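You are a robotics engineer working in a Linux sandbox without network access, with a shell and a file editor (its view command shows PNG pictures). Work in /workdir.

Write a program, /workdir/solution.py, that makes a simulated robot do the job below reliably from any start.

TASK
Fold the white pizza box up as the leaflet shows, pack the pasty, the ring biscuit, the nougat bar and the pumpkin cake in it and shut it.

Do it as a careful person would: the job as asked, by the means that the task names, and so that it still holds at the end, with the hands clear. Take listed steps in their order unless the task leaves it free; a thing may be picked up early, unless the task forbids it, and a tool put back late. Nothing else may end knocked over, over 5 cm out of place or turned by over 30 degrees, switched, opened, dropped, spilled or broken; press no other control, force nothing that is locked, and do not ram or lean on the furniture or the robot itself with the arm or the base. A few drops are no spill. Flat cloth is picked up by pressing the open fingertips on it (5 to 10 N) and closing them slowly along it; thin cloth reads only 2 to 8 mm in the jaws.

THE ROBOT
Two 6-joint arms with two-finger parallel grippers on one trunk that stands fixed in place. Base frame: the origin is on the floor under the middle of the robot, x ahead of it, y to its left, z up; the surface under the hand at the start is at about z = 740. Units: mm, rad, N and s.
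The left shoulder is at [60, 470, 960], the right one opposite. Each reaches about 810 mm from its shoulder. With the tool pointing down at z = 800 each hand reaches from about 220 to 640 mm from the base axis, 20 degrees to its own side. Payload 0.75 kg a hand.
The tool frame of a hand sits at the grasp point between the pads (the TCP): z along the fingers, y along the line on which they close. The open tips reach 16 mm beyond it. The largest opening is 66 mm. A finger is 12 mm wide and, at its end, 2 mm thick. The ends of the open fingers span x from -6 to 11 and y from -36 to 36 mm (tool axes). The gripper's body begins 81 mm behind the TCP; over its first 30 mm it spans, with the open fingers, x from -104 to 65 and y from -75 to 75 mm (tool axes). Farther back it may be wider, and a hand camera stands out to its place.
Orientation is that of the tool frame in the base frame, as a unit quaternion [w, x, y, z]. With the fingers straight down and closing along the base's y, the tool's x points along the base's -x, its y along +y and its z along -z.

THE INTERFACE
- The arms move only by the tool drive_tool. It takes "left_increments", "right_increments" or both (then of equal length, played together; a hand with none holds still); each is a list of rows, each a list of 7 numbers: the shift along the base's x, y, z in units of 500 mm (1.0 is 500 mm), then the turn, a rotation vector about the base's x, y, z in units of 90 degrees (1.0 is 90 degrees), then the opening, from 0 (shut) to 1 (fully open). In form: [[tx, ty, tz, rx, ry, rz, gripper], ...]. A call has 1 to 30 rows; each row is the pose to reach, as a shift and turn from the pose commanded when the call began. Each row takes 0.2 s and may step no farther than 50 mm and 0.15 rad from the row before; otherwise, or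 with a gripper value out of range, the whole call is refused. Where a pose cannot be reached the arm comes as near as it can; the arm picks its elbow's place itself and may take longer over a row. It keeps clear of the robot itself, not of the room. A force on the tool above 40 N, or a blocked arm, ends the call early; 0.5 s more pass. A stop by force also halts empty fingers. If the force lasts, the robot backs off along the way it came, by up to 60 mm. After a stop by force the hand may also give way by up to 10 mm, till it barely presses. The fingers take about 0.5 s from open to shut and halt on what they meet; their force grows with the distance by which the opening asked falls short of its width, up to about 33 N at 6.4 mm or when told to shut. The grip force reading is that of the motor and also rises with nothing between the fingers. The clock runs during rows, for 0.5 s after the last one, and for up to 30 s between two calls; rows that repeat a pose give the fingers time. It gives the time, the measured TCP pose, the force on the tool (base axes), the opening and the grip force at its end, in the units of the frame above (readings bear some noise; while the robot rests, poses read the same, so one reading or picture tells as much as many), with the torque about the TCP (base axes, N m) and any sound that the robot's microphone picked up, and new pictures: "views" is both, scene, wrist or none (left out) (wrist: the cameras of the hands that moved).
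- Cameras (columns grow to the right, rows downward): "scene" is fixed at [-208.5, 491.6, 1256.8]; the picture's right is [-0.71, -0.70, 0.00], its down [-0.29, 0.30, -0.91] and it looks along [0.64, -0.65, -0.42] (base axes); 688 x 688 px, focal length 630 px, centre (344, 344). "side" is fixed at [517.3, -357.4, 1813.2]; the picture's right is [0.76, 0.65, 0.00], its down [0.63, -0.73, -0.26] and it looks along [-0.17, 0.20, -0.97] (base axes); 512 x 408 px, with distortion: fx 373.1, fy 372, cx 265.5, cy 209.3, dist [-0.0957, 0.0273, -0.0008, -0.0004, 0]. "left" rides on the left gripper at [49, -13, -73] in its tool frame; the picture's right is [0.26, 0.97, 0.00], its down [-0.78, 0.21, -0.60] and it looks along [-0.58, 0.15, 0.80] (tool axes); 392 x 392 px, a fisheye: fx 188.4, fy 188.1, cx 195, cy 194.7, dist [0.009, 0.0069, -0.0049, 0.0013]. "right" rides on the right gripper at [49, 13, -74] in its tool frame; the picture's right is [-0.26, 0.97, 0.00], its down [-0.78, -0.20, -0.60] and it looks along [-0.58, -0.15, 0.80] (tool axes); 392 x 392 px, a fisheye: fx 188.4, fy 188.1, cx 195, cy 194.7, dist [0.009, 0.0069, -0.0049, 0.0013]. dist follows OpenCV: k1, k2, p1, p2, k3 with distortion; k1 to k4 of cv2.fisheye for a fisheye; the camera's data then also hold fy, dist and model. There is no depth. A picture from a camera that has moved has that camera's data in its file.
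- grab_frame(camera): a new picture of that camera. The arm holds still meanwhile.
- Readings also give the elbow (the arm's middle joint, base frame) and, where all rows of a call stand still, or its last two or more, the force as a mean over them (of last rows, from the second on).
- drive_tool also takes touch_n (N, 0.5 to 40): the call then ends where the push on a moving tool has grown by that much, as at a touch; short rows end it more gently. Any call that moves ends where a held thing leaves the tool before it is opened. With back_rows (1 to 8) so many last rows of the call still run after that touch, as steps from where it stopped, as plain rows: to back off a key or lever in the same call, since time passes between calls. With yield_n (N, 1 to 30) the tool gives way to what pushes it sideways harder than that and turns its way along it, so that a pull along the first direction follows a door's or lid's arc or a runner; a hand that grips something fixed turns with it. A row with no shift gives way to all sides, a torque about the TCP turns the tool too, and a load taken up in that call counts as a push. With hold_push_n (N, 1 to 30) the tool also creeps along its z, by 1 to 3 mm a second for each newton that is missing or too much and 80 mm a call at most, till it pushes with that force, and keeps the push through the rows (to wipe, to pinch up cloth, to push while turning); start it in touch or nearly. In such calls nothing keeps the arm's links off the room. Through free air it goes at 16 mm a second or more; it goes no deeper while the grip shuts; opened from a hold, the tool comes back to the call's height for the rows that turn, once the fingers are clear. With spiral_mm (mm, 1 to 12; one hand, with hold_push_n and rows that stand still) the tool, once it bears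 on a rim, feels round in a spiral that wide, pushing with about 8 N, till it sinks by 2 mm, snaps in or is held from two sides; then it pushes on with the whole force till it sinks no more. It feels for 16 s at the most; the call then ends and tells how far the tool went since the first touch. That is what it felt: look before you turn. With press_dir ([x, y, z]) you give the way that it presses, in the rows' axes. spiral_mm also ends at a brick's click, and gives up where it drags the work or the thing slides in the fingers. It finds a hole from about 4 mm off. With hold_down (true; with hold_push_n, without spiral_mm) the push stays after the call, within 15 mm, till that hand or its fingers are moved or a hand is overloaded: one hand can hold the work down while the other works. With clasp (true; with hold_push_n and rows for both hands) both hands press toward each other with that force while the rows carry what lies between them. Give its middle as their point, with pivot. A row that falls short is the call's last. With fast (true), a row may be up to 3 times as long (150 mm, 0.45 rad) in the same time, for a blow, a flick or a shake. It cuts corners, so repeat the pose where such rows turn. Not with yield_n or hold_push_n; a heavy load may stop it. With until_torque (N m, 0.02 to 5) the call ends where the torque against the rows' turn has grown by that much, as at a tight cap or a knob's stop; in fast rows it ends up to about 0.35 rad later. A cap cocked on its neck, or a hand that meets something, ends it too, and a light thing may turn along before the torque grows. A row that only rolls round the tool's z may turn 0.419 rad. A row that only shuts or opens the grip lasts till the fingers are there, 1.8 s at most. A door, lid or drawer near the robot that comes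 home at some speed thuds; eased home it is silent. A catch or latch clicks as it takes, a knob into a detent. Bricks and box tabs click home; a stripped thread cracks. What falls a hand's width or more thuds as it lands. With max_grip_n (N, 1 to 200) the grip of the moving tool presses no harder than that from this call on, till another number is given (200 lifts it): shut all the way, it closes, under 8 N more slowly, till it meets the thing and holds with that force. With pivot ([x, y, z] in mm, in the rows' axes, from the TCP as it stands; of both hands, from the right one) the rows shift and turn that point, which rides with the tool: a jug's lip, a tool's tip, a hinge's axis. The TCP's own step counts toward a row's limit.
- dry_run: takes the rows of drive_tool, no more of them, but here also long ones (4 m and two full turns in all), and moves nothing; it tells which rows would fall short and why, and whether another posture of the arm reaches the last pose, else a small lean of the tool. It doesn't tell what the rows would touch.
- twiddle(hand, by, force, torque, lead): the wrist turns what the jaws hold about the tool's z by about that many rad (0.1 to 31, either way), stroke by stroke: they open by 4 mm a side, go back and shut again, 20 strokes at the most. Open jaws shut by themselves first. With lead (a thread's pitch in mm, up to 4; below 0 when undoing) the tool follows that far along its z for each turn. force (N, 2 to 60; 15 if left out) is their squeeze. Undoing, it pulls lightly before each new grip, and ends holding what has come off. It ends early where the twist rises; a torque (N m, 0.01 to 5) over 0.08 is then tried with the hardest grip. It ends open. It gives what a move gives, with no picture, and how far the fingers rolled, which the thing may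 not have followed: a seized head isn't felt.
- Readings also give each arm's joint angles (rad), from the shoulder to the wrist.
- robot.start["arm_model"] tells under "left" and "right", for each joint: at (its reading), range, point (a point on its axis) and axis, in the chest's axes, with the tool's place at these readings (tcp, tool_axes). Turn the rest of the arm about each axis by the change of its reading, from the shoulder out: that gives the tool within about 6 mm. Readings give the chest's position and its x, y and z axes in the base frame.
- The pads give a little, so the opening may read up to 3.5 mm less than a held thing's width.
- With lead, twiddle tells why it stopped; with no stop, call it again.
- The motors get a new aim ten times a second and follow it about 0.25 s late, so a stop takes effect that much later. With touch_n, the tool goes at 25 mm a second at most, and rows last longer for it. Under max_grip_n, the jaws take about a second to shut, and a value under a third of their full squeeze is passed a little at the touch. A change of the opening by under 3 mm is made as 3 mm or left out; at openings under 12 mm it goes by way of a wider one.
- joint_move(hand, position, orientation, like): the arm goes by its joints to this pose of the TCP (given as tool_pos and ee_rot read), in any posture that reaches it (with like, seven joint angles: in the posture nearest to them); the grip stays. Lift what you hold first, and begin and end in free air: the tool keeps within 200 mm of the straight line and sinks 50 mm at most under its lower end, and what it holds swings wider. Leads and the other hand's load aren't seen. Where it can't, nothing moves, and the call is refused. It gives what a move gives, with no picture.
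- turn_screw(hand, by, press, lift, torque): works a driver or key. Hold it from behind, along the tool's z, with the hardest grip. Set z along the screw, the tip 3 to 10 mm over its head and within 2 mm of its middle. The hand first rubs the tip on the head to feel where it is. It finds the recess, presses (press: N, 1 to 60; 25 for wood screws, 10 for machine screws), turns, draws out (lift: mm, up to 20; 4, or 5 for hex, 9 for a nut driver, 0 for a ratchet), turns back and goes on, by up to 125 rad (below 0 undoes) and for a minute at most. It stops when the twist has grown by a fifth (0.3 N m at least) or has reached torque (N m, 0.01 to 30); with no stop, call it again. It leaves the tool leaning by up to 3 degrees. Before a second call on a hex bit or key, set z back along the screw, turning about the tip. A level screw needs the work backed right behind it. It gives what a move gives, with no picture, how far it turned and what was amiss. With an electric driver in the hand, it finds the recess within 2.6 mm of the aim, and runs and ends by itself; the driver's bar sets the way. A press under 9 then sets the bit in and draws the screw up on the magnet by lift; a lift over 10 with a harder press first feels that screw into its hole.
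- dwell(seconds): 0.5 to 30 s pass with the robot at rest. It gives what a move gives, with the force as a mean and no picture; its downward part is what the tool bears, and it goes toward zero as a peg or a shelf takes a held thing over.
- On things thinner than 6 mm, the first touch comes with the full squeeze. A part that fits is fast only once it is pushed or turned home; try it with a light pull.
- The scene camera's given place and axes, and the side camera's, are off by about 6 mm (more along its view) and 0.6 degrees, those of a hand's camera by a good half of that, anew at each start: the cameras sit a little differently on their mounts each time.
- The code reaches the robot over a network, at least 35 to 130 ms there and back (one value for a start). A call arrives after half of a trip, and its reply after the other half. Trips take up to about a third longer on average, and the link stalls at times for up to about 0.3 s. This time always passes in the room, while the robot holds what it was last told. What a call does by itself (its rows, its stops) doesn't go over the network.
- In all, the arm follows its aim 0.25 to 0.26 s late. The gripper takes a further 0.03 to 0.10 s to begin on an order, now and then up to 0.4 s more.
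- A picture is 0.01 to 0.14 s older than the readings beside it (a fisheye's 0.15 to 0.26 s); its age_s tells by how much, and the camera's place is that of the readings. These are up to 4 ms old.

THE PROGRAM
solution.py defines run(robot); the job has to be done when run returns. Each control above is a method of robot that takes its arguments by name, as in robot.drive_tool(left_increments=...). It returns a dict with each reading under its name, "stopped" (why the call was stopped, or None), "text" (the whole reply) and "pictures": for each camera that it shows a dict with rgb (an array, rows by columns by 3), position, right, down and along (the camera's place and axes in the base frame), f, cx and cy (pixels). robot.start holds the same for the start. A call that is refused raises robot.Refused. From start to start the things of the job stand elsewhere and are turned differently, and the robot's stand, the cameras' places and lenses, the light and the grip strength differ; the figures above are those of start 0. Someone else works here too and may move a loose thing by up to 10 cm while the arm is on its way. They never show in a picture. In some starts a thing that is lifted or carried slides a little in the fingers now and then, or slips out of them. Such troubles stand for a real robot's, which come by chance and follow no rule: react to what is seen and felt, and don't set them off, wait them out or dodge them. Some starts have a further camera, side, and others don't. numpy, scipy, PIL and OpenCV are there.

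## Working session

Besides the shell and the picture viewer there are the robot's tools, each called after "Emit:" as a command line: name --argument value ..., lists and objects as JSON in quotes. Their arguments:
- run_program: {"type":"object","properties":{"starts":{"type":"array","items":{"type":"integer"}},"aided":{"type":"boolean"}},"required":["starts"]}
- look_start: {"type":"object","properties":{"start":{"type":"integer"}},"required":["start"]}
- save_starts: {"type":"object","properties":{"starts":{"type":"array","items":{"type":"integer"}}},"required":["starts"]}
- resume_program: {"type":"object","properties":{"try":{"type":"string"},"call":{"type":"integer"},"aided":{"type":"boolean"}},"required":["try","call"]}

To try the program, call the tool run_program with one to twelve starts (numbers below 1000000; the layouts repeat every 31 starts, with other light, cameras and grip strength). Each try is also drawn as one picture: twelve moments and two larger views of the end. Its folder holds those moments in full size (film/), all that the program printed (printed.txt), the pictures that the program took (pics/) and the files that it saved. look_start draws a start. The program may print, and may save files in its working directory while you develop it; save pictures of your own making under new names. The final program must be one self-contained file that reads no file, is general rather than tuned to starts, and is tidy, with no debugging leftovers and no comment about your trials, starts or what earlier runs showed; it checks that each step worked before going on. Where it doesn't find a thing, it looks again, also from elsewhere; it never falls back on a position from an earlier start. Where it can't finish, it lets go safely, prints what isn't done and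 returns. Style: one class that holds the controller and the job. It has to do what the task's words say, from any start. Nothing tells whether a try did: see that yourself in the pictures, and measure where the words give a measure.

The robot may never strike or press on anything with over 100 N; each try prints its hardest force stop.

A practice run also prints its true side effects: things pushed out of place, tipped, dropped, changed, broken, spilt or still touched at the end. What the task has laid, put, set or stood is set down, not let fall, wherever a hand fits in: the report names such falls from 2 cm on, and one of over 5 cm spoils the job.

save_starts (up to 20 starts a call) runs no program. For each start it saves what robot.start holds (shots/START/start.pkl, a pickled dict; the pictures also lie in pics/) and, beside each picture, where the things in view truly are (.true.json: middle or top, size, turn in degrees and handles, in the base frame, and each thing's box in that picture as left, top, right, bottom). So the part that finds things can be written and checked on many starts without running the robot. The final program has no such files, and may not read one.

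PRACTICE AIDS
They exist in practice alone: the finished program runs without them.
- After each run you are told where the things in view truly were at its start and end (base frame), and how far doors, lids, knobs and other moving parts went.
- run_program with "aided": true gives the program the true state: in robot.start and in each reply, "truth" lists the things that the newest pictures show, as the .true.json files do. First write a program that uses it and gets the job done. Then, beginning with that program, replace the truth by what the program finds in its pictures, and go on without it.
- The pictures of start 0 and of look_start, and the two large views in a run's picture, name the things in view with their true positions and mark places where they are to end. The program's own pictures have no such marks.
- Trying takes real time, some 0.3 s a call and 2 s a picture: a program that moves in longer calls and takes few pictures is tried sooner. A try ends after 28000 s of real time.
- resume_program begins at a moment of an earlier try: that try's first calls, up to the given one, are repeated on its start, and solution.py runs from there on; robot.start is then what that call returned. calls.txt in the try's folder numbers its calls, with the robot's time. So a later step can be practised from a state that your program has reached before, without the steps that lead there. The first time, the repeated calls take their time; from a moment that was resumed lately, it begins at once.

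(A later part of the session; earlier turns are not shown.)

```bash
cd /workdir; cat dev/p_geo.py
```

```text
"""Folds the pizza box, packs the four foods in it and shuts it.

Units are mm, N and s; angles of panels and of the hand's lean are in degrees. Poses are 4 x 4 matrices.
The box frame has its origin under the middle of the base, x toward the left side and y toward the front wall.
"""
import re
from contextlib import suppress
from functools import partial
from itertools import product

import cv2
import numpy as np
from scipy.ndimage import map_coordinates
from scipy.optimize import least_squares
from scipy.spatial.transform import Rotation

rad, deg, norm = np.radians, np.degrees, np.linalg.norm
TABLE = 740.0
PLATFORM_FRONT, PLATFORM_TOP = 165.0, 833.0
DOWN = np.diag([-1.0, 1.0, -1.0])


# ---------------------------------------------------------------- geometry

def rx(a):
    return np.array([[1, 0, 0], [0, np.cos(a), -np.sin(a)], [0, np.sin(a), np.cos(a)]])


def ry(a):
    return np.array([[np.cos(a), 0, np.sin(a)], [0, 1, 0], [-np.sin(a), 0, np.cos(a)]])


def rz(a):
    return np.array([[np.cos(a), -np.sin(a), 0], [np.sin(a), np.cos(a), 0], [0, 0, 1]])


def rexp(vector):
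    return cv2.Rodrigues(np.array(vector, float))[0]


def rlog(R):
    return Rotation.from_matrix(R).as_rotvec()


def pose(R=np.eye(3), p=(0, 0, 0)):
    T = np.eye(4)
    T[:3, :3], T[:3, 3] = R, p
    return T


def planar(x, y, angle, z=0.0):
    return pose(rz(rad(angle)), [x, y, z])


def raised(T, z):
    return planar(0, 0, 0, z) @ T


def heading(T):
    return deg(np.arctan2(T[1, 0], T[0, 0]))


def twist(x):
    """The pose of a shift x[:3] and a turn x[3:6]."""
    return pose(rexp(x[3:6]), x[:3])


def untwist(T):
    return np.r_[T[:3, 3], rlog(T[:3, :3])]


def inv(T):
    return pose(T[:3, :3].T, -T[:3, :3].T @ T[:3, 3])


def apply(T, points):
    return np.asarray(points, float) @ T[:3, :3].T + T[:3, 3]


def apply_all(poses, points):
    """The points as each of several poses places them."""
    return points @ poses[:, :3, :3].transpose(0, 2, 1) + poses[:, None, :3, 3]


def unit(v):
    return np.asarray(v, float) / (norm(v, axis=-1, keepdims=True) + 1e-12)


def lifted(points, z):
    points = np.asarray(points, float)
    return np.concatenate([points, np.full(points.shape[:-1] + (1,), z)], -1)


def apart(A, B):
    """Distance and angle (rad) between two poses."""
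    return norm(A[:3, 3] - B[:3, 3]), norm(rlog(B[:3, :3] @ A[:3, :3].T))


def blend(A, B, s):
    return pose(rexp(rlog(B[:3, :3] @ A[:3, :3].T) * s) @ A[:3, :3], A[:3, 3] + (B[:3, 3] - A[:3, 3]) * s)


def between(A, B, step, turn):
    """Poses from A (left out) to B in steps no longer than step and turn (rad)."""
    d, a = apart(A, B)
    n = int(max(d / step, a / turn)) + 1
    return [blend(A, B, i / n) for i in range(1, n + 1)]


# ---------------------------------------------------------------- arms

SIGN = {'left': -1, 'right': 1}
OTHER = {'left': 'right', 'right': 'left'}
SHOULDER = {'left': np.array([60, 470, 960.0]), 'right': np.array([60, -470, 960.0])}
UPPER_ARM, FOREARM, HAND = np.array([59.55, 0, 300]), 300.0, 199.7
LIMITS = np.array([[-3.054, 3.054], [-1.815, 1.2217], [0.035, 3.106], [-3.054, 3.054], [-1.832, 2.199],
                   [-3.054, 3.054]])
BAND = np.array([3.5, 9.5, 9, 4, 5.5, 3]) * 1e-3      # rad by which friction makes each joint trail
SAG = np.array([0, 55, 23, 80, 85, 0]) * 1e-3         # rad of sag for each metre of the hand's lever
STIFFNESS = np.array([150, 210, 210, 100, 150, 100.0])  # N m / rad
# Spread of an arm's unknown errors: joint zeros, place of its base, place of its camera.
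ARM_SPREAD = np.r_[[0.04] * 6, [3.0] * 3, [0.006] * 3, [3.5] * 3, [0.007] * 3]
TIP = np.array([2.5, 0, 16])                          # between the fingertips, in the tool frame
OPEN = 66.0
PRESS, EASY = 20.0, 12.0                              # N with which a fingertip holds the card down, or lightly
# Corners of a finger in the tool frame, y counted outward from its pad's end.
FINGER = np.array([[x, y, z] for xs, ys, z in (((-2, 7), (0, 2), 16), ((-27, 27), (5, 24), -41),
                                               ((-27, 27), (5, 40), -70)) for x in xs for y in ys], float)
# Corners of the gripper's rail, its two camera brackets and the wrist.
BODY = np.array([[x, side * y, z] for side in (1, -1) for x, y, z in (
    (-30, 75, -70), (30, 75, -70), (65, 25, -75), (-100, 22, -102), (-104, 22, -128), (-45, 45, -200), (45, 45, -200))])


def hand_points(gap, count=6):
    """Points on the outside of the hand, in the tool frame."""
    fingers = np.vstack([FINGER * [1, side, 1] + [0, side * gap / 2, 0] for side in (1, -1)]).reshape(2, 3, 4, 3)
    return np.vstack([np.linspace(fingers[:, :2], fingers[:, 1:], count, endpoint=False).reshape(-1, 3), BODY])


def chain(hand, q):
    """Tool pose, and a point on and the direction of each joint's axis."""
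    s = SIGN[hand]
    R1 = rz(s * q[0])
    R2 = R1 @ ry(q[1])
    R3 = R2 @ ry(q[2])
    R4 = R3 @ rz(s * q[3])
    R5 = R4 @ ry(q[4])
    elbow = SHOULDER[hand] + R2 @ UPPER_ARM
    wrist = elbow + R3[:, 2] * FOREARM
    points = np.array([SHOULDER[hand], SHOULDER[hand], elbow, wrist, wrist, wrist])
    axes = np.array([s * R1[:, 2], R1[:, 1], R1[:, 1], s * R3[:, 2], R4[:, 1], s * R5[:, 2]])
    return pose(R5 @ rz(s * q[5]), wrist + R5[:, 2] * HAND), points, axes


def forward(hand, q):
    return chain(hand, q)[0]


def jacobian(hand, q):
    T, points, axes = chain(hand, q)
    return np.cross(axes, T[:3, 3] - points).T


def levers(hand, q):
    """The lever (m) of the hand's weight about each joint."""
    T, points, axes = chain(hand, q)
    return (np.cross((T[:3, 3] + points[3]) / 2 - points, [0, 0, -1]) * axes).sum(1) / 1000


def inverse(hand, T):
    """Joint angles with the elbow up, or None where the pose is too far."""
    s = SIGN[hand]
    w = T[:3, 3] - T[:3, 2] * HAND - SHOULDER[hand]
    d, upper, bend = norm(w), norm(UPPER_ARM), np.arctan2(UPPER_ARM[0], UPPER_ARM[2])
    if not 150 < d < upper + FOREARM:
        return None
    azimuth = np.arctan2(w[1], w[0])
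    q1 = np.arctan2(np.hypot(w[0], w[1]), w[2]) - np.arccos((upper**2 + d**2 - FOREARM**2) / (2 * upper * d)) - bend
    q2 = np.pi - np.arccos((upper**2 + FOREARM**2 - d**2) / (2 * FOREARM * upper)) + bend
    M = (rz(azimuth) @ ry(q1 + q2)).T @ T[:3, :3]
    return np.array([s * azimuth, q1, q2, s * np.arctan2(M[1, 2], M[0, 2]), np.arccos(np.clip(M[2, 2], -1, 1)),
                     s * np.arctan2(M[2, 1], -M[2, 0])])


def wrist_bend(offsets, fingers):
    """The angle between forearm and fingers, for wrists at these offsets from the shoulder."""
    d, level = norm(offsets, axis=-1), unit(offsets * [1, 1, 0])
    cosine = (FOREARM**2 + d**2 - UPPER_ARM @ UPPER_ARM) / (2 * FOREARM * d)
    pitch = np.arccos(offsets[..., 2] / d) + np.arccos(np.clip(cosine, -1, 1))
    return np.arccos(np.clip(np.sin(pitch) * (level * fingers).sum(-1) + np.cos(pitch) * fingers[..., 2], -1, 1))


def true_tool(hand, q, errors):
    return pose(rexp(errors[9:12]), errors[6:9]) @ forward(hand, q + errors[:6])


# ---------------------------------------------------------------- the blank

def mirrored(outline):
    return [(-u, v) for u, v in outline][::-1]


HALF_WIDTH, HALF_LENGTH, WALL, CARD = 91.3, 95.6, 50.8, 2.0
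SIDE = [(HALF_WIDTH, -92.8), (142.1, -92.8), (142.1, 92.8), (HALF_WIDTH, 92.8)]
FRONT_EAR = [(94, 92.8), (140.6, 92.8), (140.6, 132.5), (129.5, 153.2), (94, 153.2)]
BACK_EAR = [(94, -92.8), (94, -149.2), (129.5, -149.2), (140.6, -128.5), (140.6, -92.8)]
TABBED_EDGE = [(85.8, 201.4), (69, 201.4), (67, 203.7), (34, 203.7), (32, 201.4)]
WING = [(87.1, -151), (87.1, -322.5), (131, -305), (131, -197.4), (124.5, -183.5), (115, -169.5), (103, -157.5)]
# Each panel of the flat blank: parent, a point on its crease, the crease's direction, outline (anticlockwise).
PANELS = {
    'base': (None, (0, 0), (1, 0), [(-HALF_WIDTH, -HALF_LENGTH), (HALF_WIDTH, -HALF_LENGTH),
                                    (HALF_WIDTH, HALF_LENGTH), (-HALF_WIDTH, HALF_LENGTH)]),
    'left side': ('base', (HALF_WIDTH, 0), (0, -1), SIDE),
    'right side': ('base', (-HALF_WIDTH, 0), (0, 1), mirrored(SIDE)),
    'left front ear': ('left side', (117, 92.8), (1, 0), FRONT_EAR),
    'right front ear': ('right side', (-117, 92.8), (1, 0), mirrored(FRONT_EAR)),
    'left back ear': ('left side', (117, -92.8), (-1, 0), BACK_EAR),
    'right back ear': ('right side', (-117, -92.8), (-1, 0), mirrored(BACK_EAR)),
    'front wall': ('base', (0, HALF_LENGTH), (1, 0),
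                   [(-92.3, HALF_LENGTH), (92.3, HALF_LENGTH), (92.3, 146.3), (-92.3, 146.3)]),
    'wall top': ('front wall', (0, 146.3), (1, 0), [(-89.4, 146.3), (89.4, 146.3), (89.4, 152), (-89.4, 152)]),
    'inner wall': ('wall top', (0, 152), (1, 0), [(-89.4, 152), (89.4, 152)] + TABBED_EDGE + mirrored(TABBED_EDGE)),
    'back wall': ('base', (0, -HALF_LENGTH), (-1, 0),
                  [(-92.3, -146.3), (92.3, -146.3), (92.3, -HALF_LENGTH), (-92.3, -HALF_LENGTH)]),
    'lid': ('back wall', (0, -146.3), (-1, 0), [(-87.1, -329), (87.1, -329), (87.1, -146.3), (-87.1, -146.3)]),
    'left lid wing': ('lid', (87.1, -237), (0, -1), WING),
    'right lid wing': ('lid', (-87.1, -237), (0, 1), mirrored(WING)),
    'lid flap': ('lid', (0, -329), (-1, 0), [(-71.6, -371), (71.6, -371), (83, -329), (-83, -329)]),
}
TRAY, TRAY_FLOOR, LEAFLET = (290.0, 170.0), 4.0, 420.0
# Each food: length, width, height, and its place in the box.
FOODS = {'pasty': (76, 40, 20, (33, -40)), 'nougat bar': (80, 30, 18, (-36, -40)),
         'pumpkin cake': (60, 34, 20, (36, 37)), 'ring biscuit': (55, 55, 18, (-27, 36))}
SOFT_GRIP = 3.5
HOME = (400, -200, 3)                                 # where the box stands best for both arms


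def panel_poses(angles):
    """Where each panel goes from its place in the flat blank, for these angles of the creases."""
    poses = {'base': np.eye(4)}
    for name, (parent, point, axis, _) in PANELS.items():
        if parent:
            R, p = rexp(lifted(axis, 0) * rad(angles.get(name, 0.0))), lifted(point, CARD / 2)
            poses[name] = poses[parent] @ pose(R, p - R @ p)
    return poses


def crease(name):
    """The frame of a panel's crease in the flat blank: x runs out along the panel, z up."""
    _, point, axis, _ = PANELS[name]
    return planar(*point, deg(np.arctan2(axis[0], -axis[1])))


def springback(peak):
    """The angle at which a crease rests after it was bent so far."""
    return max(0.595 * (peak - 14.5), 0.0)


def pushing_gap(length, inside, angle, lean):
    """The opening at which the outer finger holds a panel at an angle, the inner one being so far inside its crease."""
    x, z = rz(-rad(lean))[:2, :2] @ [inside + length * np.cos(rad(angle)), length * np.sin(rad(angle))]
    return max(x - z * np.tan(rad(6)), (inside * np.sin(rad(angle)) + CARD / 2) / np.sin(rad(angle - lean)))


def along_outline(outline, step):
    """Points along a polygon, with its direction at each."""
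    corners = np.array(outline, float)
    points, directions = [], []
    for a, b in zip(corners, np.roll(corners, -1, 0)):
        n = max(int(norm(b - a) / step), 1)
        points += [a + (b - a) * (i + 0.5) / n for i in range(n)]
        directions += [unit(b - a)] * n
    return np.array(points), np.array(directions)


def dense(outline):
    corners = np.array(outline, float)
    return np.vstack([np.linspace(a, b, 8, endpoint=False) for a, b in zip(corners, np.roll(corners, -1, 0))])


RIMS = [along_outline(panel[3], 5.0) for panel in PANELS.values()]
RIM_PANEL = np.concatenate([[i] * len(points) for i, (points, _) in enumerate(RIMS)])
RIM_POINT, RIM_DIRECTION = (np.vstack(part) for part in zip(*RIMS))
FACES = {name: lifted(dense(panel[3]), CARD / 2) for name, panel in PANELS.items()}


# ---------------------------------------------------------------- hand poses at the box

# Swing and opening with which the hand folds an ear in, and with which it bends it on toward its side wall.
EAR_SWING = ((-5, 66), (-20, 48), (-12, 24), (30, 14), (70, 22), (74, 45), (72, 64))
EAR_PRESS = ((0, 30), (30, 22), (70, 24), (72, 45), (68, 62))


def astride(x, y, z, lean, opening, turn, tilt=0.0):
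    """Tool pose in a crease's frame with the inner fingertip at x, y, z and the other one outward of it.

    lean tips the hand inward, tilt along the crease; turn (1 or -1) picks the way round.
    """
    R = rx(-rad(tilt)) @ ry(-rad(lean)) @ rz(rad(90 * turn)) @ DOWN
    return pose(R, np.array([x, y, z]) - R @ (TIP + [0, turn * opening / 2, 0]))


def abreast(x, y, z, lean, turn=1):
    """Tool pose in a crease's frame with both fingertips along the crease, about x, y, z; lean tips it outward."""
    R = ry(rad(lean)) @ rz(rad(90 - 90 * turn)) @ DOWN
    return pose(R, np.array([x, y, z]) - R @ TIP)


def straddling(name, inside, turn, lean, opening, z=0, slant=0):
    """One fingertip on the card so far inside a crease, the other one outward of it."""
    return crease(name) @ astride(slant * max(z - 6, 0) - inside, 0, CARD + z, lean, opening, turn)


def folding(name, length):
    """For each way round, poses that the hand goes through in folding a panel up."""
    return {turn: [straddling(name, 62 - length, turn, lean, 58) for lean in (-2, 14, 22, 30, 38, 48)]
            + [straddling(name, min(length - 2, 45), turn, lean, 29) for lean in (20, 29, 38)] for turn in (1, -1)}


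def at_ear(name, turn, swing, opening, z=0, out=0):
    """One fingertip on the flat wall beside an ear, the other one swung round it toward the base."""
    right, back = 1 - 2 * ('right' in name), 1 - 2 * ('back' in name)
    frame = planar(right * (37.3 + out + 0.25 * max(z - 6, 0)), back * 132.8, 90 - right * (90 + back * swing))
    return frame @ astride(0, 0, CARD + z, 3.5, opening, turn)


def caging(inside, lean, opening, z=0):
    """The right hand astride the front wall, toward its far end."""
    return crease('front wall') @ astride(-inside, -45, CARD + z, lean, opening, -1)


def hooking(x, z, opening):
    """The left hand astride the front wall, toward its near end, leaning away from the right one."""
    return crease('front wall') @ astride(x, 50, z, -30, opening, 1, 15)


def pinching(name, turn, z=0):
    """The fingers on both faces of a standing wall."""
    if name == 'front wall':
        return crease(name) @ astride(-3, 0, 26 + z, 0, 0, turn)
    return crease(name) @ astride(0.1 * (26 + z), 0, 26 + z, -6, 0, turn)


def holding_side(z=0):
    """The left hand on the near side wall, leaning toward the front."""
    return crease('front wall') @ abreast(-62 + 0.6 * z, HALF_WIDTH, 28 + z, 38)


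def holding_wing(angle, z=0):
    """The right hand on the near wing, close to the lid's crease, with the back wall raised by an angle."""
    T = crease('back wall') @ abreast(0, 0, 0, -np.interp(angle, [0, 10, 20, 45, 85], [0, 3, 8, 25, 46]))
    T[:3, 3] = apply(panel_poses({'back wall': angle})['lid'], [-87.1, -192, 26]) - z * T[:3, 2]
    return T


def behind_lid(turn, x, z, lean=-45):
    """The right hand behind the box, its upper fingertip leading."""
    return crease('back wall') @ astride(x, 0, z, lean, OPEN, turn)


def before_wall(x, z, lean=45):
    """The left hand in front of the box, its fingertips side by side."""
    return crease('front wall') @ abreast(x, 0, z, lean)


def on_flap(gape, bend, off=3, out=24):
    """The left fingertips on the outside of the flap, with the lid still open by so many degrees."""
    flap = panel_poses({'back wall': 90, 'lid': 90 - gape, 'lid flap': bend})['lid flap'] @ crease('lid flap')
    x, _, z = apply(inv(crease('front wall')) @ flap, [out, 0, -off])
    return before_wall(x, z)


def holding_food(lean):
    """Tool pose in a food's frame (x along it, the origin under its middle), the fingers on its long sides."""
    R = ry(rad(lean)) @ DOWN
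    return pose(R, [0, 0, 10.5] - R @ (TIP - [0, 0, 7]))


def laying(name, lean):
    """The poses in which the hand, so leaning, can lay a food in its place without touching the walls."""
    _, width, _, place = FOODS[name]
    poses = [planar(*place, angle, CARD) @ holding_food(lean) for angle in (90, -90)]
    points = [apply(T, hand_points(width + 4)) for T in poses]
    return [T for T, p in zip(poses, points) if np.abs(p[p[:, 2] < WALL + 3, :2]).max() < 88]


# ---------------------------------------------------------------- pictures

def camera_pose(picture):
    u, _, v = np.linalg.svd(np.array([picture['right'], picture['down'], picture['along']], float).T)
    return pose(u @ v, picture['position'])


def project(picture, X):
    """Pixels of points given in the camera's frame."""
    if picture.get('model') == 'fisheye':
        k = picture['dist']
        r = np.hypot(X[..., 0], X[..., 1]) + 1e-9
        t = np.minimum(np.arctan2(r, X[..., 2]), 1.5)
        scale = t * np.polyval([k[3], k[2], k[1], k[0], 1], t * t) / r
        x, y = X[..., 0] * scale, X[..., 1] * scale
    else:
        z = np.maximum(X[..., 2], 1.0)
        x, y = X[..., 0] / z, X[..., 1] / z
        if picture.get('model'):
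            k1, k2, p1, p2, k3 = picture['dist']
            r2 = np.minimum(x * x + y * y, 1.5)
            scale = np.polyval([k3, k2, k1, 1], r2)
            x, y = (x * scale + 2 * p1 * x * y + p2 * (r2 + 2 * x * x),
                    y * scale + p1 * (r2 + 2 * y * y) + 2 * p2 * x * y)
    return np.stack([picture['f'] * x + picture['cx'], picture.get('fy', picture['f']) * y + picture['cy']], -1)


def in_view(picture, px, margin=6):
    rows, columns = picture['rgb'].shape[:2]
    ok = (px > margin).all(-1) & (px[..., 0] < columns - 1 - margin) & (px[..., 1] < rows - 1 - margin)
    if 'clear' in picture:
        ok &= map_coordinates(picture['clear'], [px[..., 1], px[..., 0]], order=0) > 0
    return ok


def clear_part(picture, tool, gap):
    """The part of a hand camera's picture that its own gripper doesn't hide; tool is in the camera's frame."""
    clear = np.zeros(picture['rgb'].shape[:2], np.uint8)
    cv2.circle(clear, (int(picture['cx']), int(picture['cy'])), 203, 1, -1)
    for side in (1, -1):
        corners = FINGER * [1, side, 1] + [0, side * gap / 2, 0]
        edges = np.linspace(corners[:-4], corners[4:], 5).reshape(-1, 3)
        cv2.fillConvexPoly(clear, cv2.convexHull(np.int32(project(picture, apply(tool, edges)))), 0)
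    rail = project(picture, apply(tool, [[0, y, -66] for y in np.linspace(-110, 110, 23)]))
    cv2.fillPoly(clear, [np.int32(np.vstack([rail, [[rail[-1, 0], 999], [rail[0, 0], 999]]]))], 0)
    return cv2.erode(clear, np.ones((7, 7), np.uint8))


def sample(image, px):
    return map_coordinates(image, [px[..., 1], px[..., 0]], order=1, mode='nearest')


def channels(picture):
    """Red, green and blue, lightly smoothed."""
    return np.moveaxis(cv2.GaussianBlur(picture['rgb'].astype(np.float32), (0, 0), 0.7), 2, 0)


def top_view(picture, camera, frame, xs, ys):
    """The picture laid on the x-y plane of a frame (rows follow ys), and where it shows that plane."""
    px = project(picture, apply(inv(camera) @ frame, lifted(np.dstack(np.meshgrid(xs, ys)), 0))).astype(np.float32)
    image = cv2.remap(picture['rgb'].astype(np.float32), px[..., 0], px[..., 1], cv2.INTER_LINEAR)
    return image, in_view(picture, px)


def box_mask(picture, T, angles, zoom=2):
    """The box's silhouette, T being its pose in the camera's frame."""
    mask = np.zeros(np.array(picture['rgb'].shape[:2]) * zoom, np.uint8)
    for name, P in panel_poses(angles).items():
        px = (project(picture, apply(T @ P, FACES[name])) + 0.5) * zoom - 0.5
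        cv2.fillPoly(mask, [np.int32(np.clip(px, -9000, 9000) * 8)], 1, shift=3)
    return mask


def rim_points(T, angles, panel, points):
    P = T @ np.array(list(panel_poses(angles).values()))
    return np.einsum('nij,nj->ni', P[panel, :3, :3], points) + P[panel, :3, 3]


def silhouette(picture, T, angles):
    """Points of the panels' rims that lie on the silhouette: panel, place in the blank, pixel, outward normal."""
    eyes = np.array([inv(T @ P)[2, 3] for P in panel_poses(angles).values()])
    points = np.c_[RIM_POINT, np.where(eyes[RIM_PANEL] > 1, CARD - 0.3, 0.3)]
    seen = rim_points(T, angles, RIM_PANEL, points)
    px = project(picture, seen)
    ahead = project(picture, rim_points(T, angles, RIM_PANEL, points + lifted(RIM_DIRECTION, 0))) - px
    normal = unit(np.c_[ahead[:, 1], -ahead[:, 0]])
    mask = box_mask(picture, T, angles).astype(np.float32)
    cover = sample(mask, (px[:, None] + normal[:, None] * np.array([-6, -4, -2, 2, 4, 6])[:, None] + 0.25) * 2)
    before, behind = cover[:, :3].mean(1), cover[:, 3:].mean(1)
    normal *= np.sign(before - behind)[:, None]
    spaced = np.diff(np.floor(np.cumsum(norm(ahead, axis=1)) * 2), prepend=-1) > 0
    steep = unit(seen) @ T[:3, 2] < -0.36
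    ok = (np.abs(before - behind) > 0.9) & in_view(picture, px) & spaced & steep
    return RIM_PANEL[ok], points[ok], px[ok], normal[ok]


def card_edges(red, blue, px, normal, reach):
    """Along each normal, the offset of the clearest step from white card to table, and whether there is one."""
    s = np.arange(-reach - 4, reach + 4.01, 0.5)
    line = px[:, None] + normal[:, None] * s[None, :, None]
    r, b = sample(red, line), sample(blue, line)
    whiteness = b / (r + 8)
    fall = b[:, 2:-6] - b[:, 6:-2]
    likely = (r[:, 8:] > 0.4 * r[:, :-8]) & (r[:, 8:] > 50) & (whiteness[:, :-8] > whiteness[:, 8:] + 0.06)
    score = fall * likely * (1 - 0.3 * np.abs(s[4:-4]) / reach)
    rows, best = np.arange(len(px))[:, None], 4 + np.argmax(score[:, 4:-4], 1)[:, None]
    near = np.arange(-3, 4)
    weight = np.maximum(fall[rows, best + near] - 0.4 * fall[rows, best], 0)
    offset = s[best[:, 0] + 4] + (weight * near * 0.5).sum(1) / (weight.sum(1) + 1e-6)
    return offset, score[rows, best][:, 0] > 14


def fit_outline(picture, place, spread, reaches):
    """Fits the box's silhouette to a picture.

    place(x) gives the box's pose in the camera's frame and its angles; x starts at zero, with this spread.
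    Returns x, its information matrix, the number of points that lie on an edge, and their share of all.
    """
    red, _, blue = channels(picture)
    spread = np.r_[spread, 0.4]                       # the last one: pixels by which glare widens the card
    x, information, hits, share = np.zeros(len(spread)), np.eye(len(spread)), 0, 0.0
    for reach in reaches:
        panel, points, px, normal = silhouette(picture, *place(x[:-1] * spread[:-1]))
        if len(px) < 20:
            break
        offset, found = card_edges(red, blue, px, normal, reach)
        target, tried = px + normal * offset[:, None], len(px)
        found &= in_view(picture, target)
        panel, points, target, normal = panel[found], points[found], target[found], normal[found]

        def misses(y):
            at = project(picture, rim_points(*place(y[:-1] * spread[:-1]), panel, points))
            return ((at - target) * normal).sum(1) + y[-1] * spread[-1]

        miss = misses(x)
        J = np.array([misses(x + 0.02 * e) - miss for e in np.eye(len(x))]).T / 0.02
        step = np.zeros(len(x))
        for scale in np.maximum(reach * np.array([0.6, 0.4, 0.25, 0.17, 0.17, 0.17]), 0.5):
            weight = 1 / (1 + ((miss + J @ step) / scale) ** 2) / (0.6 + scale) ** 2
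            information = J.T @ (J * weight[:, None])
            step = np.linalg.solve(information + np.eye(len(x)), -J.T @ (miss * weight) - x)
        x = x + step
        hits = int((np.abs(miss + J @ step) < 1).sum())
        share = hits / tried
    covariance = np.linalg.inv(information + np.diag([1e-6] * (len(x) - 1) + [1])) * np.outer(spread, spread)
    return x[:-1] * spread[:-1], covariance[:-1, :-1], hits, share


def grid(x_range, y_range, cell):
    return np.arange(*x_range, cell), np.arange(*y_range, cell)


def stacked_views(views, height, xs, ys):
    """Top views of a level plane from several pictures; not a number where a picture shows it badly."""
    images = []
    for picture, camera in views:
        image, seen = top_view(picture, camera, planar(0, 0, 0, height), xs, ys)
        seen &= np.hypot(*np.meshgrid(xs - camera[0, 3], ys - camera[1, 3])) < 1.7 * (camera[2, 3] - height)
        images.append(np.where(seen[..., None], image, np.nan))
    return np.array(images)


def quantile(stack, share):
    """A quantile along the first axis, leaving out what is not a number."""
    index = np.int32((np.isfinite(stack).sum(0) - 1).clip(0) * share + 0.5)
    return np.take_along_axis(np.sort(stack, 0), index[None], 0)[0]


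def whiteness(image):
    return image[..., 2] / (image[..., 0] + 8)


def drawn(shapes, xs, ys):
    """A mask of polygons on a grid."""
    mask = np.zeros((len(ys), len(xs)), np.uint8)
    for shape in shapes:
        cv2.fillPoly(mask, [np.int32((shape[:, :2] - [xs[0], ys[0]]) / (xs[1] - xs[0]) * 8)], 1, shift=3)
    return mask


def matches(image, xs, ys, shapes, band, angles):
    """For each angle, the place where an image is highest on the shapes and lowest round them; best first."""
    cell = xs[1] - xs[0]
    half = int((max(norm(shape[:, :2], axis=1).max() for shape in shapes) + band) / cell) + 1
    span, found = np.arange(-half, half + 1) * cell, []
    for angle in angles:
        inside = drawn([apply(planar(0, 0, angle), shape) for shape in shapes], span, span)
        around = cv2.dilate(inside, cv2.getStructuringElement(cv2.MORPH_ELLIPSE, (2 * int(band / cell) + 1,) * 2)) - inside
        score = cv2.filter2D(np.float32(np.nan_to_num(image)), -1, np.float32(inside / inside.sum() - around / around.sum()),
                             borderType=cv2.BORDER_CONSTANT)
        row, column = np.unravel_index(np.argmax(score), score.shape)
        found.append((score[row, column], planar(xs[column], ys[row], angle, TABLE)))
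    return sorted(found, key=lambda item: -item[0])


def rectangle(length, width):
    return np.array([[1, 1, 0], [-1, 1, 0], [-1, -1, 0], [1, -1, 0]]) * [length / 2, width / 2, 0]


def box_shapes(angles):
    return [apply(P, FACES[name]) for name, P in panel_poses(angles).items()]


def box_candidates(picture, camera, angles, count):
    """Places on the table where the picture looks most like the box, best first."""
    xs, ys = grid((-150, 1150), (-1000, 600), 8.0)
    image, seen = top_view(picture, camera, planar(0, 0, 0, TABLE), xs, ys)
    seen &= image[..., 0] > 70
    if seen.sum() < 500:
        return []
    low, high = np.percentile(whiteness(image)[seen], [25, 95])
    card = np.clip(3 * (2 * whiteness(image) - low - high) / (high - low + 0.05), -1, 1) * seen
    best = []
    for _, B in matches(card, xs, ys, box_shapes(angles), 36, range(-60, 61, 4)):
        if all(apart(B, other)[0] > 40 or apart(B, other)[1] > 0.12 for other in best):
            best.append(B)
    return best[:count]


def edge_field(stack, faint):
    """Where top views agree on an edge: its direction of rise as a complex number, at most 1 in size."""
    down, across = np.gradient(stack, axis=(1, 2))
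    rise = np.nan_to_num(across + 1j * down)
    return (rise / (np.abs(rise) + faint)).sum(0) / (np.isfinite(across + down).sum(0) + 0.5)


def match_outline(field, xs, ys, points, directions, angles, order=1):
    """Score and place where an outline lies best on an edge field that rises inward; its worse half counts.

    With order 2 the field holds doubled directions, which are the same for a rise and a fall.
    """
    cell = xs[1] - xs[0]
    half, best = int(norm(points, axis=1).max() / cell) + 2, (-1, None)
    images = [cv2.GaussianBlur(np.float32(image), (0, 0), 0.7) for image in (field.real, field.imag)]
    for angle in angles:
        turn, score = np.exp(1j * rad(angle)), np.inf
        for part in np.array_split(np.arange(len(points)), 2):
            at, kernel = points[part] @ [1, 1j] * turn / cell, np.zeros((2 * half + 1,) * 2, complex)
            np.add.at(kernel, (np.int32(at.imag + half + 0.5), np.int32(at.real + half + 0.5)),
                      (directions[part] @ [1j, -1] * turn) ** order / len(part))
            score = np.minimum(score, sum(cv2.filter2D(image, -1, np.float32(weights), borderType=cv2.BORDER_CONSTANT)
                                          for image, weights in zip(images, (kernel.real, kernel.imag))))
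        row, column = np.unravel_index(np.argmax(score), score.shape)
        if score[row, column] > best[0]:
            best = (score[row, column], planar(xs[column], ys[row], angle, TABLE))
    return best


def find_tray(views):
    """The middle of the dark tray, x along it, or None."""
    xs, ys = grid((100, 950), (-250, 500), 4.0)
    field = edge_field(-np.log(stacked_views(views, TABLE + 7, xs, ys)[..., 0] + 10), 0.1)
    score, tray = match_outline(field, xs, ys, *along_outline(rectangle(*TRAY)[:, :2], 4), range(0, 180, 2))
    return tray if score > 0.12 else None


def survey(views, box):
    """The x of the table's near edge, and the middle of the leaflet's foot (x pointing behind it), if it is near."""
    xs, ys = grid((60, 1000), (-750, 350), 4.0)
    stack = stacked_views(views, TABLE, xs, ys)
    rise = edge_field(np.log(stack[..., 0] + 10), 0.1).real[(ys > -450) & (ys < 200)].mean(0)
    edge = xs[np.argmax(np.convolve(rise, np.ones(3), 'same') * (xs < box[0, 3] - 90))]
    blank = cv2.dilate(drawn([apply(box, shape) for shape in box_shapes({})], xs, ys), np.ones((3, 3), np.uint8))
    field = edge_field(whiteness(stack), 0.04) * (blank == 0) * (xs > box[0, 3])
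    points, directions = along_outline(rectangle(LEAFLET, LEAFLET)[:, :2] + [LEAFLET / 2, 0], 4)
    low = points[:, 0] < 40
    score, leaflet = match_outline(field, xs, ys, points[low], directions[low], range(-45, 46))
    return edge, leaflet if score > 0.2 else planar(xs[-1], 0, 0, TABLE)
```

```bash
cd /workdir; cat dev/p_ctl.py dev/p_see.py
```

```text
class Trouble(Exception):
    """A step can't be done or didn't work."""


class Packer:
    """Controls both arms and does the job."""

    def __init__(self, robot):
        self.robot = robot
        self.now = {}                                     # the latest readings
        self.note(robot.start)
        self.errors = {hand: np.zeros(18) for hand in SIGN}
        self.mount = {hand: inv(self.read(hand)) @ camera_pose(robot.start['pictures'][hand]) for hand in SIGN}
        self.command = {hand: self.read(hand) for hand in SIGN}
        self.aim = {hand: self.read(hand) for hand in SIGN}
        self.opening = {hand: OPEN for hand in SIGN}
        self.drift = {hand: np.zeros(6) for hand in SIGN}  # which way each joint went last, -1 to 1
        self.bias = {hand: np.zeros(6) for hand in SIGN}
        self.unsure = set(SIGN)                           # hands whose commanded pose is known only roughly
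        self.heard = ''
        self.box = None
        self.angles = {}                                  # of the creases that were worked on
        self.doubt = {}                                   # by how much these may be off
        self.edge, self.leaflet, self.tray = None, None, None
        self.drawn = np.zeros(2)                          # how far the tray was drawn from its place
        self.packed = set()
        self.foods = {}                                   # the poses of those that are still to be packed

    # ------------------------------------------------------------ moving the arms

    def note(self, reply):
        self.now.update({key: value for key, value in reply.items() if key != 'pictures'})

    def call(self, control, **arguments):
        reply = getattr(self.robot, control)(**arguments)
        self.note(reply)
        self.heard += reply.get('heard') or ''
        return reply

    def read(self, hand):
        w, x, y, z = self.now[hand + '_ee_rot']
        return pose(Rotation.from_quat([x, y, z, w]).as_matrix(), self.now[hand + '_tool_pos'])

    def gap(self, hand):
        return self.now[hand + '_finger_gap']

    def joints(self, hand):
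        """The joint readings, refined by the finer reading of the tool's position."""
        q = np.delete(self.now[hand + '_joint angles'], 2)
        J, miss = jacobian(hand, q), self.now[hand + '_tool_pos'] - forward(hand, q)[:3, 3]
        return q + J.T @ np.linalg.solve(J @ J.T + 400 * np.eye(3), miss)

    def tool(self, hand):
        return true_tool(hand, self.joints(hand), self.errors[hand])

    def camera(self, hand, q=None):
        errors = self.errors[hand]
        return true_tool(hand, self.joints(hand) if q is None else q, errors) @ self.mount[hand] @ twist(errors[12:])

    def reach(self, hand, T):
        """Joint readings at which the tool truly is at T, or None."""
        errors = self.errors[hand]
        q = inverse(hand, inv(twist(errors[6:12])) @ T)
        if q is None:
            return None
        q -= errors[:6]
        return q if ((q > LIMITS[:, 0] + 0.05) & (q < LIMITS[:, 1] - 0.05)).all() and q[2] > 0.35 else None

    def solve(self, hand, T):
        q = self.reach(hand, T)
        if q is None:
            raise Trouble(f'the {hand} hand can not reach {T[:3, 3].round()}')
        return q

    def strain(self, hand, path):
        """How far the wrist has to roll for a path; infinite where the arm can't follow it."""
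        qs = [self.reach(hand, T) for T in path]
        if any(q is None or q[4] < 0.1 for q in qs) or np.ptp([q[5] for q in qs]) > 3.3:
            return np.inf
        return max(abs(q[5]) for q in qs)

    def synchronise(self, hand):
        """Rises a little by a joint move, after which the commanded pose is known exactly."""
        T = planar(0, 0, 0, 10) @ self.read(hand)
        x, y, z, w = Rotation.from_matrix(T[:3, :3]).as_quat()
        try:
            self.call('joint_move', hand=hand, position=T[:3, 3].tolist(), orientation=[w, x, y, z],
                      like=list(self.now[hand + '_joint angles']))
        except self.robot.Refused:
            return
        self.command[hand] = T
        self.aim[hand] = self.tool(hand)
        self.unsure.discard(hand)

    def drive(self, hand, commands, openings, **options):
        """Sends commanded poses as rows.

        Card sliding out of the fingers stops a call too, but is no reason to give up the move.
        """
        rows, last = [], self.command[hand]
        for T, opening in zip(commands, openings):
            rows += [(step, opening) for step in between(last, T, 45, 0.14)]
            last = T
        while rows:
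            start, part = self.command[hand], rows[:30]
            increments = [[*((T[:3, 3] - start[:3, 3]) / 500), *(rlog(T[:3, :3] @ start[:3, :3].T) / (np.pi / 2)),
                           float(np.clip(opening / OPEN, 0, 1))] for T, opening in part]
            reply = self.call('drive_tool', **{hand + '_increments': increments}, **options)
            stopped = reply['stopped'] or ('out of reach' if 'out of reach' in reply['text'] else None)
            if not stopped:
                (self.command[hand], self.opening[hand]), rows = part[-1], rows[30:]
                continue
            row = re.search(r'row (\d+)', stopped)
            done = min(int(row[1]), len(part)) if row else len(part)
            self.opening[hand], kept = part[done - 1][1], self.command[OTHER[hand]]
            for each in SIGN if 'left the tool' in stopped else [hand]:
                self.command[each] = forward(each, self.joints(each) - SAG * levers(each, self.joints(each)))
                self.unsure.add(each)
            if 'left the tool' not in stopped:
                raise Trouble(f'the {hand} hand was held up')
            if apart(kept, self.command[OTHER[hand]])[0] > 8:
                self.drive(OTHER[hand], [kept], [self.opening[OTHER[hand]]])
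            last = rows[min(done, len(rows) - 1)]
            rows = [(T, last[1]) for T in between(self.command[hand], last[0], 45, 0.14)] + rows[done + 1:]

    def follow(self, hand, path, openings=None, press=None, onward=False, learn=False, **options):
        """Takes the tool along true poses, making up for the joints' sag and friction.

        press is the downward force for each pose (or one for all); onward starts from the last aim instead of
        from where the tool is; learn corrects later moves by how this one ended.
        """
        openings = [self.opening[hand]] * len(path) if openings is None else list(openings)
        previous = self.solve(hand, self.aim[hand]) if onward else self.joints(hand)
        commands, run = [], np.zeros(6)
        for T, force in zip(path, np.broadcast_to(0 if press is None else press, len(path))):
            q = self.solve(hand, T)
            step, previous = q - previous, q
            self.drift[hand] = np.clip(self.drift[hand] + step / 0.0012, -1, 1)
            run = np.where(run * step < 0, 0, run) + step
            lever = levers(hand, q)
            band = (BAND + [0, 0.023 * lever[1], 0, 0, 0, 0]) * (1 if press is None else 0.7)
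            aim = q - SAG * lever + self.bias[hand] - jacobian(hand, q)[2] * force / 1000 / STIFFNESS
            commands.append(forward(hand, aim + band * self.drift[hand]))
        self.aim[hand] = path[-1]
        if press is None:
            self.drift[hand] *= 0.3
            commands += [commands[-1], forward(hand, aim + band * self.drift[hand])]
            openings += openings[-1:] * 2
        self.drive(hand, commands, openings, **options)
        if learn:
            self.bias[hand] += np.clip(q - self.joints(hand), -0.01, 0.01) * 0.6 * (np.abs(run) > 0.002)

    def line(self, hand, T, opening=None, step=25, hold=0, **options):
        start = self.aim[hand] if options.get('onward') else self.tool(hand)
        path = between(start, T, step, 0.09) + [T] * hold
        self.follow(hand, path, None if opening is None else [opening] * len(path), **options)

    def settle(self, hand, T, tolerance=1.0):
        for _ in range(3):
            if norm((self.tool(hand) - T)[:2, 3]) > tolerance:
                self.follow(hand, [T], learn=True)

    def travel(self, hand, T, opening=None, over=100):
        """Goes to T, crossing at least so high above the table."""
        here = self.tool(hand)
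        opening = self.opening[hand] if opening is None else opening
        over = max(over, self.height() + 40) if hand == 'right' else over
        if norm((T - here)[:2, 3]) < 60 and apart(here, T)[1] < 0.6:
            self.line(hand, T, opening)
        else:
            first, last = here.copy(), T.copy()
            first[2, 3], last[2, 3] = max(here[2, 3], TABLE + over), max(T[2, 3], TABLE + over)
            q0 = self.reach(hand, first)
            q0, q1 = self.joints(hand) if q0 is None else q0, self.solve(hand, last)
            n = int(max(apart(first, last)[0] / 35, np.abs(q1 - q0).max() / 0.12)) + 1
            path = []
            for s in np.linspace(0, 1, n + 1):
                F = true_tool(hand, q0 + (q1 - q0) * s, self.errors[hand])
                level = planar(0, 0, 0, first[2, 3] + (last - first)[2, 3] * s - F[2, 3]) @ F
                path.append(F if self.reach(hand, level) is None else level)
            path = [blend(here, path[0], 0.5)] + path + [blend(last, T, 0.5), T]
            self.follow(hand, path, [self.opening[hand]] * 2 + [opening] * (len(path) - 2))
        if apart(self.tool(hand), T)[0] > 15:
            raise Trouble(f'the {hand} hand was held up on its way')

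    def escape(self, hand):
        """Lets go and rises from wherever the hand is; if it leans on one fingertip, it stands up first."""
        T, gap = self.tool(hand), self.gap(hand)
        roll, opening = np.arcsin(T[2, 1]), min(gap + (20 if hand == 'right' else 10), OPEN)
        foot = apply(T, TIP - [0, np.sign(roll) * gap / 2, 0])
        with suppress(Trouble):
            if hand == 'right' and abs(roll) > 0.2 and foot[2] < TABLE + 9:
                openings, opening = np.linspace(gap, OPEN, 12), OPEN
                path = [pose(T[:3, :3] @ rx(-np.sign(T[2, 2]) * roll * s), foot) @ pose(p=[0, np.sign(roll) * g / 2, 0] - TIP)
                        for s, g in zip(np.linspace(0, 1, 12), openings)]
                self.follow(hand, path, openings, press=5)
        with suppress(Trouble):
            if T[2, 3] < TABLE + 130:
                self.follow(hand, [raised(self.tool(hand), z) for z in (2, 2, 2, *range(10, 101, 15))], [opening] * 10)
        self.synchronise(hand)

    def park(self, hand):
        T = pose(DOWN, [330, -350 * SIGN[hand], TABLE + 250])
        if apart(self.tool(hand), T)[0] > 30:
            self.travel(hand, T, over=160)

    # ------------------------------------------------------------ calibrating

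    def picture(self, name):
        """A new picture of a camera, and where that camera is."""
        return self.view(name, self.call('grab_frame', camera=name)['pictures'][name])

    def view(self, name, picture):
        if name not in SIGN:
            return picture, camera_pose(picture)
        return dict(picture, clear=clear_part(picture, inv(self.mount[name]), self.gap(name))), self.camera(name)

    def fit_freely(self, picture, camera, box):
        """The box's pose in the camera's frame, trusting neither: pose, covariance, hits, share."""
        start = inv(camera) @ box
        x, _, _, _ = fit_outline(picture, lambda x: (twist(x[:6]) @ start @ planar(*x[6:]), self.angles),
                                 [8] * 3 + [0.04] * 3 + [20, 20, 4], (22, 15, 10, 6))
        start = twist(x[:6]) @ start @ planar(*x[6:])
        x, covariance, hits, share = fit_outline(picture, lambda x: (twist(x) @ start, self.angles),
                                                 [10] * 3 + [0.04] * 3, (4, 3, 3))
        return twist(x) @ start, covariance, hits, share

    def search_box(self, views):
        """Finds the box anywhere on the table, roughly. Returns whether it did."""
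        best = (0, None)
        for picture, camera in views:
            for box in box_candidates(picture, camera, self.angles, 3):
                T, _, hits, share = self.fit_freely(picture, camera, box)
                found = camera @ T
                if share > 0.45 and hits > best[0] and found[2, 2] > 0.98 and abs(found[2, 3] - TABLE) < 45:
                    best = (hits, planar(*found[:2, 3], heading(found), TABLE))
        if best[0] > 80:
            self.box = best[1]
        return best[0] > 80

    def adjust(self, sights):
        """Fits the arms' errors and the box's place to sights of the box. Returns each sight's misfit."""
        hands = sorted({sight[0] for sight in sights})
        whiten = [np.linalg.inv(np.linalg.cholesky(covariance + np.diag([0.4] * 3 + [0.0015] * 3) ** 2))
                  for _, _, _, covariance in sights]

        def residuals(x):
            box = planar(*x[:3], TABLE)
            errors = dict(zip(hands, x[3:].reshape(-1, 18) * ARM_SPREAD))
            parts = []
            for (hand, q, T, _), W in zip(sights, whiten):
                camera = true_tool(hand, q, errors[hand]) @ self.mount[hand] @ twist(errors[hand][12:])
                parts.append(W @ untwist(T @ inv(box) @ camera))
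            return np.concatenate(parts + [x[3:]])

        x = np.concatenate([self.box[:2, 3], [heading(self.box)]] + [self.errors[hand] / ARM_SPREAD for hand in hands])
        fit = least_squares(residuals, x, loss='soft_l1', f_scale=2.0, max_nfev=30)
        self.box = planar(*fit.x[:3], TABLE)
        self.errors.update(zip(hands, fit.x[3:].reshape(-1, 18) * ARM_SPREAD))
        return norm(fit.fun[:6 * len(sights)].reshape(-1, 6), axis=1)

    def viewpoints(self, hand):
        """Varied tool poses from which a hand's camera sees the blank."""
        if hand == 'right':
            anchor = self.box
            plan = [(0, -60, 210, 0, 0, 0), (0, 40, 150, -45, 0, 25), (-20, 60, 170, -90, -25, 0),
                    (0, -40, 130, -90, 28, 0), (0, -150, 150, -110, 0, -20), (-40, -260, 140, 20, 0, 0),
                    (0, -250, 150, 90, -15, -20), (-20, -120, 130, 90, 28, 0), (0, -30, 140, 100, -28, 0),
                    (0, 20, 140, 140, 0, -25), (-30, -80, 130, 170, 0, 0), (-60, -30, 130, 0, -10, -30)]
        else:
            front = apply(self.box, [0, 120, 0])
            anchor = planar(np.clip(front[0] - 40, 300, 420), max(front[1] + 40, 20), 0, TABLE)
            plan = [(0, 80, 230, -90, 0, 0), (-40, 0, 150, -60, 0, 10), (0, -60, 130, -20, -10, 25),
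                    (40, -70, 150, -130, -25, 25), (0, -40, 130, -90, 10, 30), (100, 60, 190, -110, -20, 10),
                    (-40, 120, 180, -75, 10, -10), (-20, -80, 140, -160, -10, 30)]
        for x, y, height, turn, lean_x, lean_y in plan:
            R = rexp(rad([-lean_y, lean_x, 0])) @ rz(rad(turn)) @ DOWN
            p = apply(anchor, [x, y, height])
            p[0] = max(p[0], 290 - min(lean_x, 0) * 1.5)
            for _ in range(8):
                if self.reach(hand, pose(R, p)) is not None:
                    yield pose(R, p)
                    break
                p[:2] += 15 * unit((SHOULDER[hand] - p)[:2])

    def calibrate(self):
        """Learns from pictures of the flat blank how the hands truly stand against their readings.

        Returns those pictures, each with its camera's pose.
        """
        views = [self.view(name, picture) for name, picture in self.robot.start['pictures'].items()]
        for hand in SIGN:
            self.synchronise(hand)
        self.park('left')
        if not self.search_box(views):
            self.find_box()
        for _ in range(3):
            sights, pictures = [], []
            for hand in ('right', 'left'):
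                for T in list(self.viewpoints(hand)):
                    self.travel(hand, T)
                    picture, camera = self.picture(hand)
                    pictures.append((picture, hand, self.joints(hand)))
                    seen, covariance, hits, share = self.fit_freely(picture, camera, self.box)
                    if hits > 50 and share > 0.5:
                        sights.append((hand, self.joints(hand), seen, covariance))
                        misfit = self.adjust(sights)
                self.park(hand)
            good = [sight[0] for sight, miss in zip(sights, misfit) if miss < 6] if sights else []
            if good.count('right') >= 9 and good.count('left') >= 5:
                self.adjust([sight for sight, miss in zip(sights, misfit) if miss < 6])
                return [(picture, self.camera(hand, q)) for picture, hand, q in pictures]
            self.errors = {hand: np.zeros(18) for hand in SIGN}
            self.find_box()
        raise Trouble('the pictures of the blank do not agree')

    def find_box(self):
        """Looks for the box all over the table, from several places."""
        for y in (-300, -120, -450):
            self.travel('right', pose(DOWN, [340, y, TABLE + 260]), over=160)
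            if self.search_box([self.picture(name) for name in self.robot.start['pictures'] if name != 'left']):
                return
        raise Trouble('the box is not to be seen')

    def look_round(self, views):
        """Finds the table's edge, the leaflet and the tray."""
        self.edge, self.leaflet = survey(views, self.box)
        self.tray = self.seek_tray(views)
        self.park('left')

    def seek_tray(self, views):
        views = list(views)
        for height in (220, 290):
            for x, y, turn in ((330, 140, 0), (470, 200, 0), (440, 120, -60)):
                self.travel('left', pose(rz(rad(turn)) @ DOWN, [x - height + 220, y, TABLE + height]), OPEN)
                views.append(self.picture('left'))
            tray = find_tray(views)
            if tray is not None:
                return tray
        raise Trouble('the tray is not to be seen')

    # ------------------------------------------------------------ keeping track of the box

    def expect(self, name, angle, doubt):
        self.angles[name], self.doubt[name] = angle, doubt

    def height(self):
        """How high the box stands."""
        return rim_points(np.eye(4), self.angles, RIM_PANEL, lifted(RIM_POINT, 1))[:, 2].max()

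    def overviews(self, focus):
        """Poses from which the right hand looks down on a point of the box, the handiest first."""
        here, poses = self.tool('right'), []
        over = 260 if self.angles.get('back wall', 0) > 10 else 175
        for turn in (0, 90, 180, -90):
            T = self.box @ planar(*focus, turn, over) @ pose(DOWN)
            T[0, 3] = max(T[0, 3], 260)
            for _ in range(8):
                if self.reach('right', T) is not None:
                    poses.append(T)
                    break
                T[:2, 3] += 15 * unit((SHOULDER['right'] - T[:3, 3])[:2])
        return sorted(poses, key=lambda T: abs(self.reach('right', T)[5] - self.joints('right')[5]))
```

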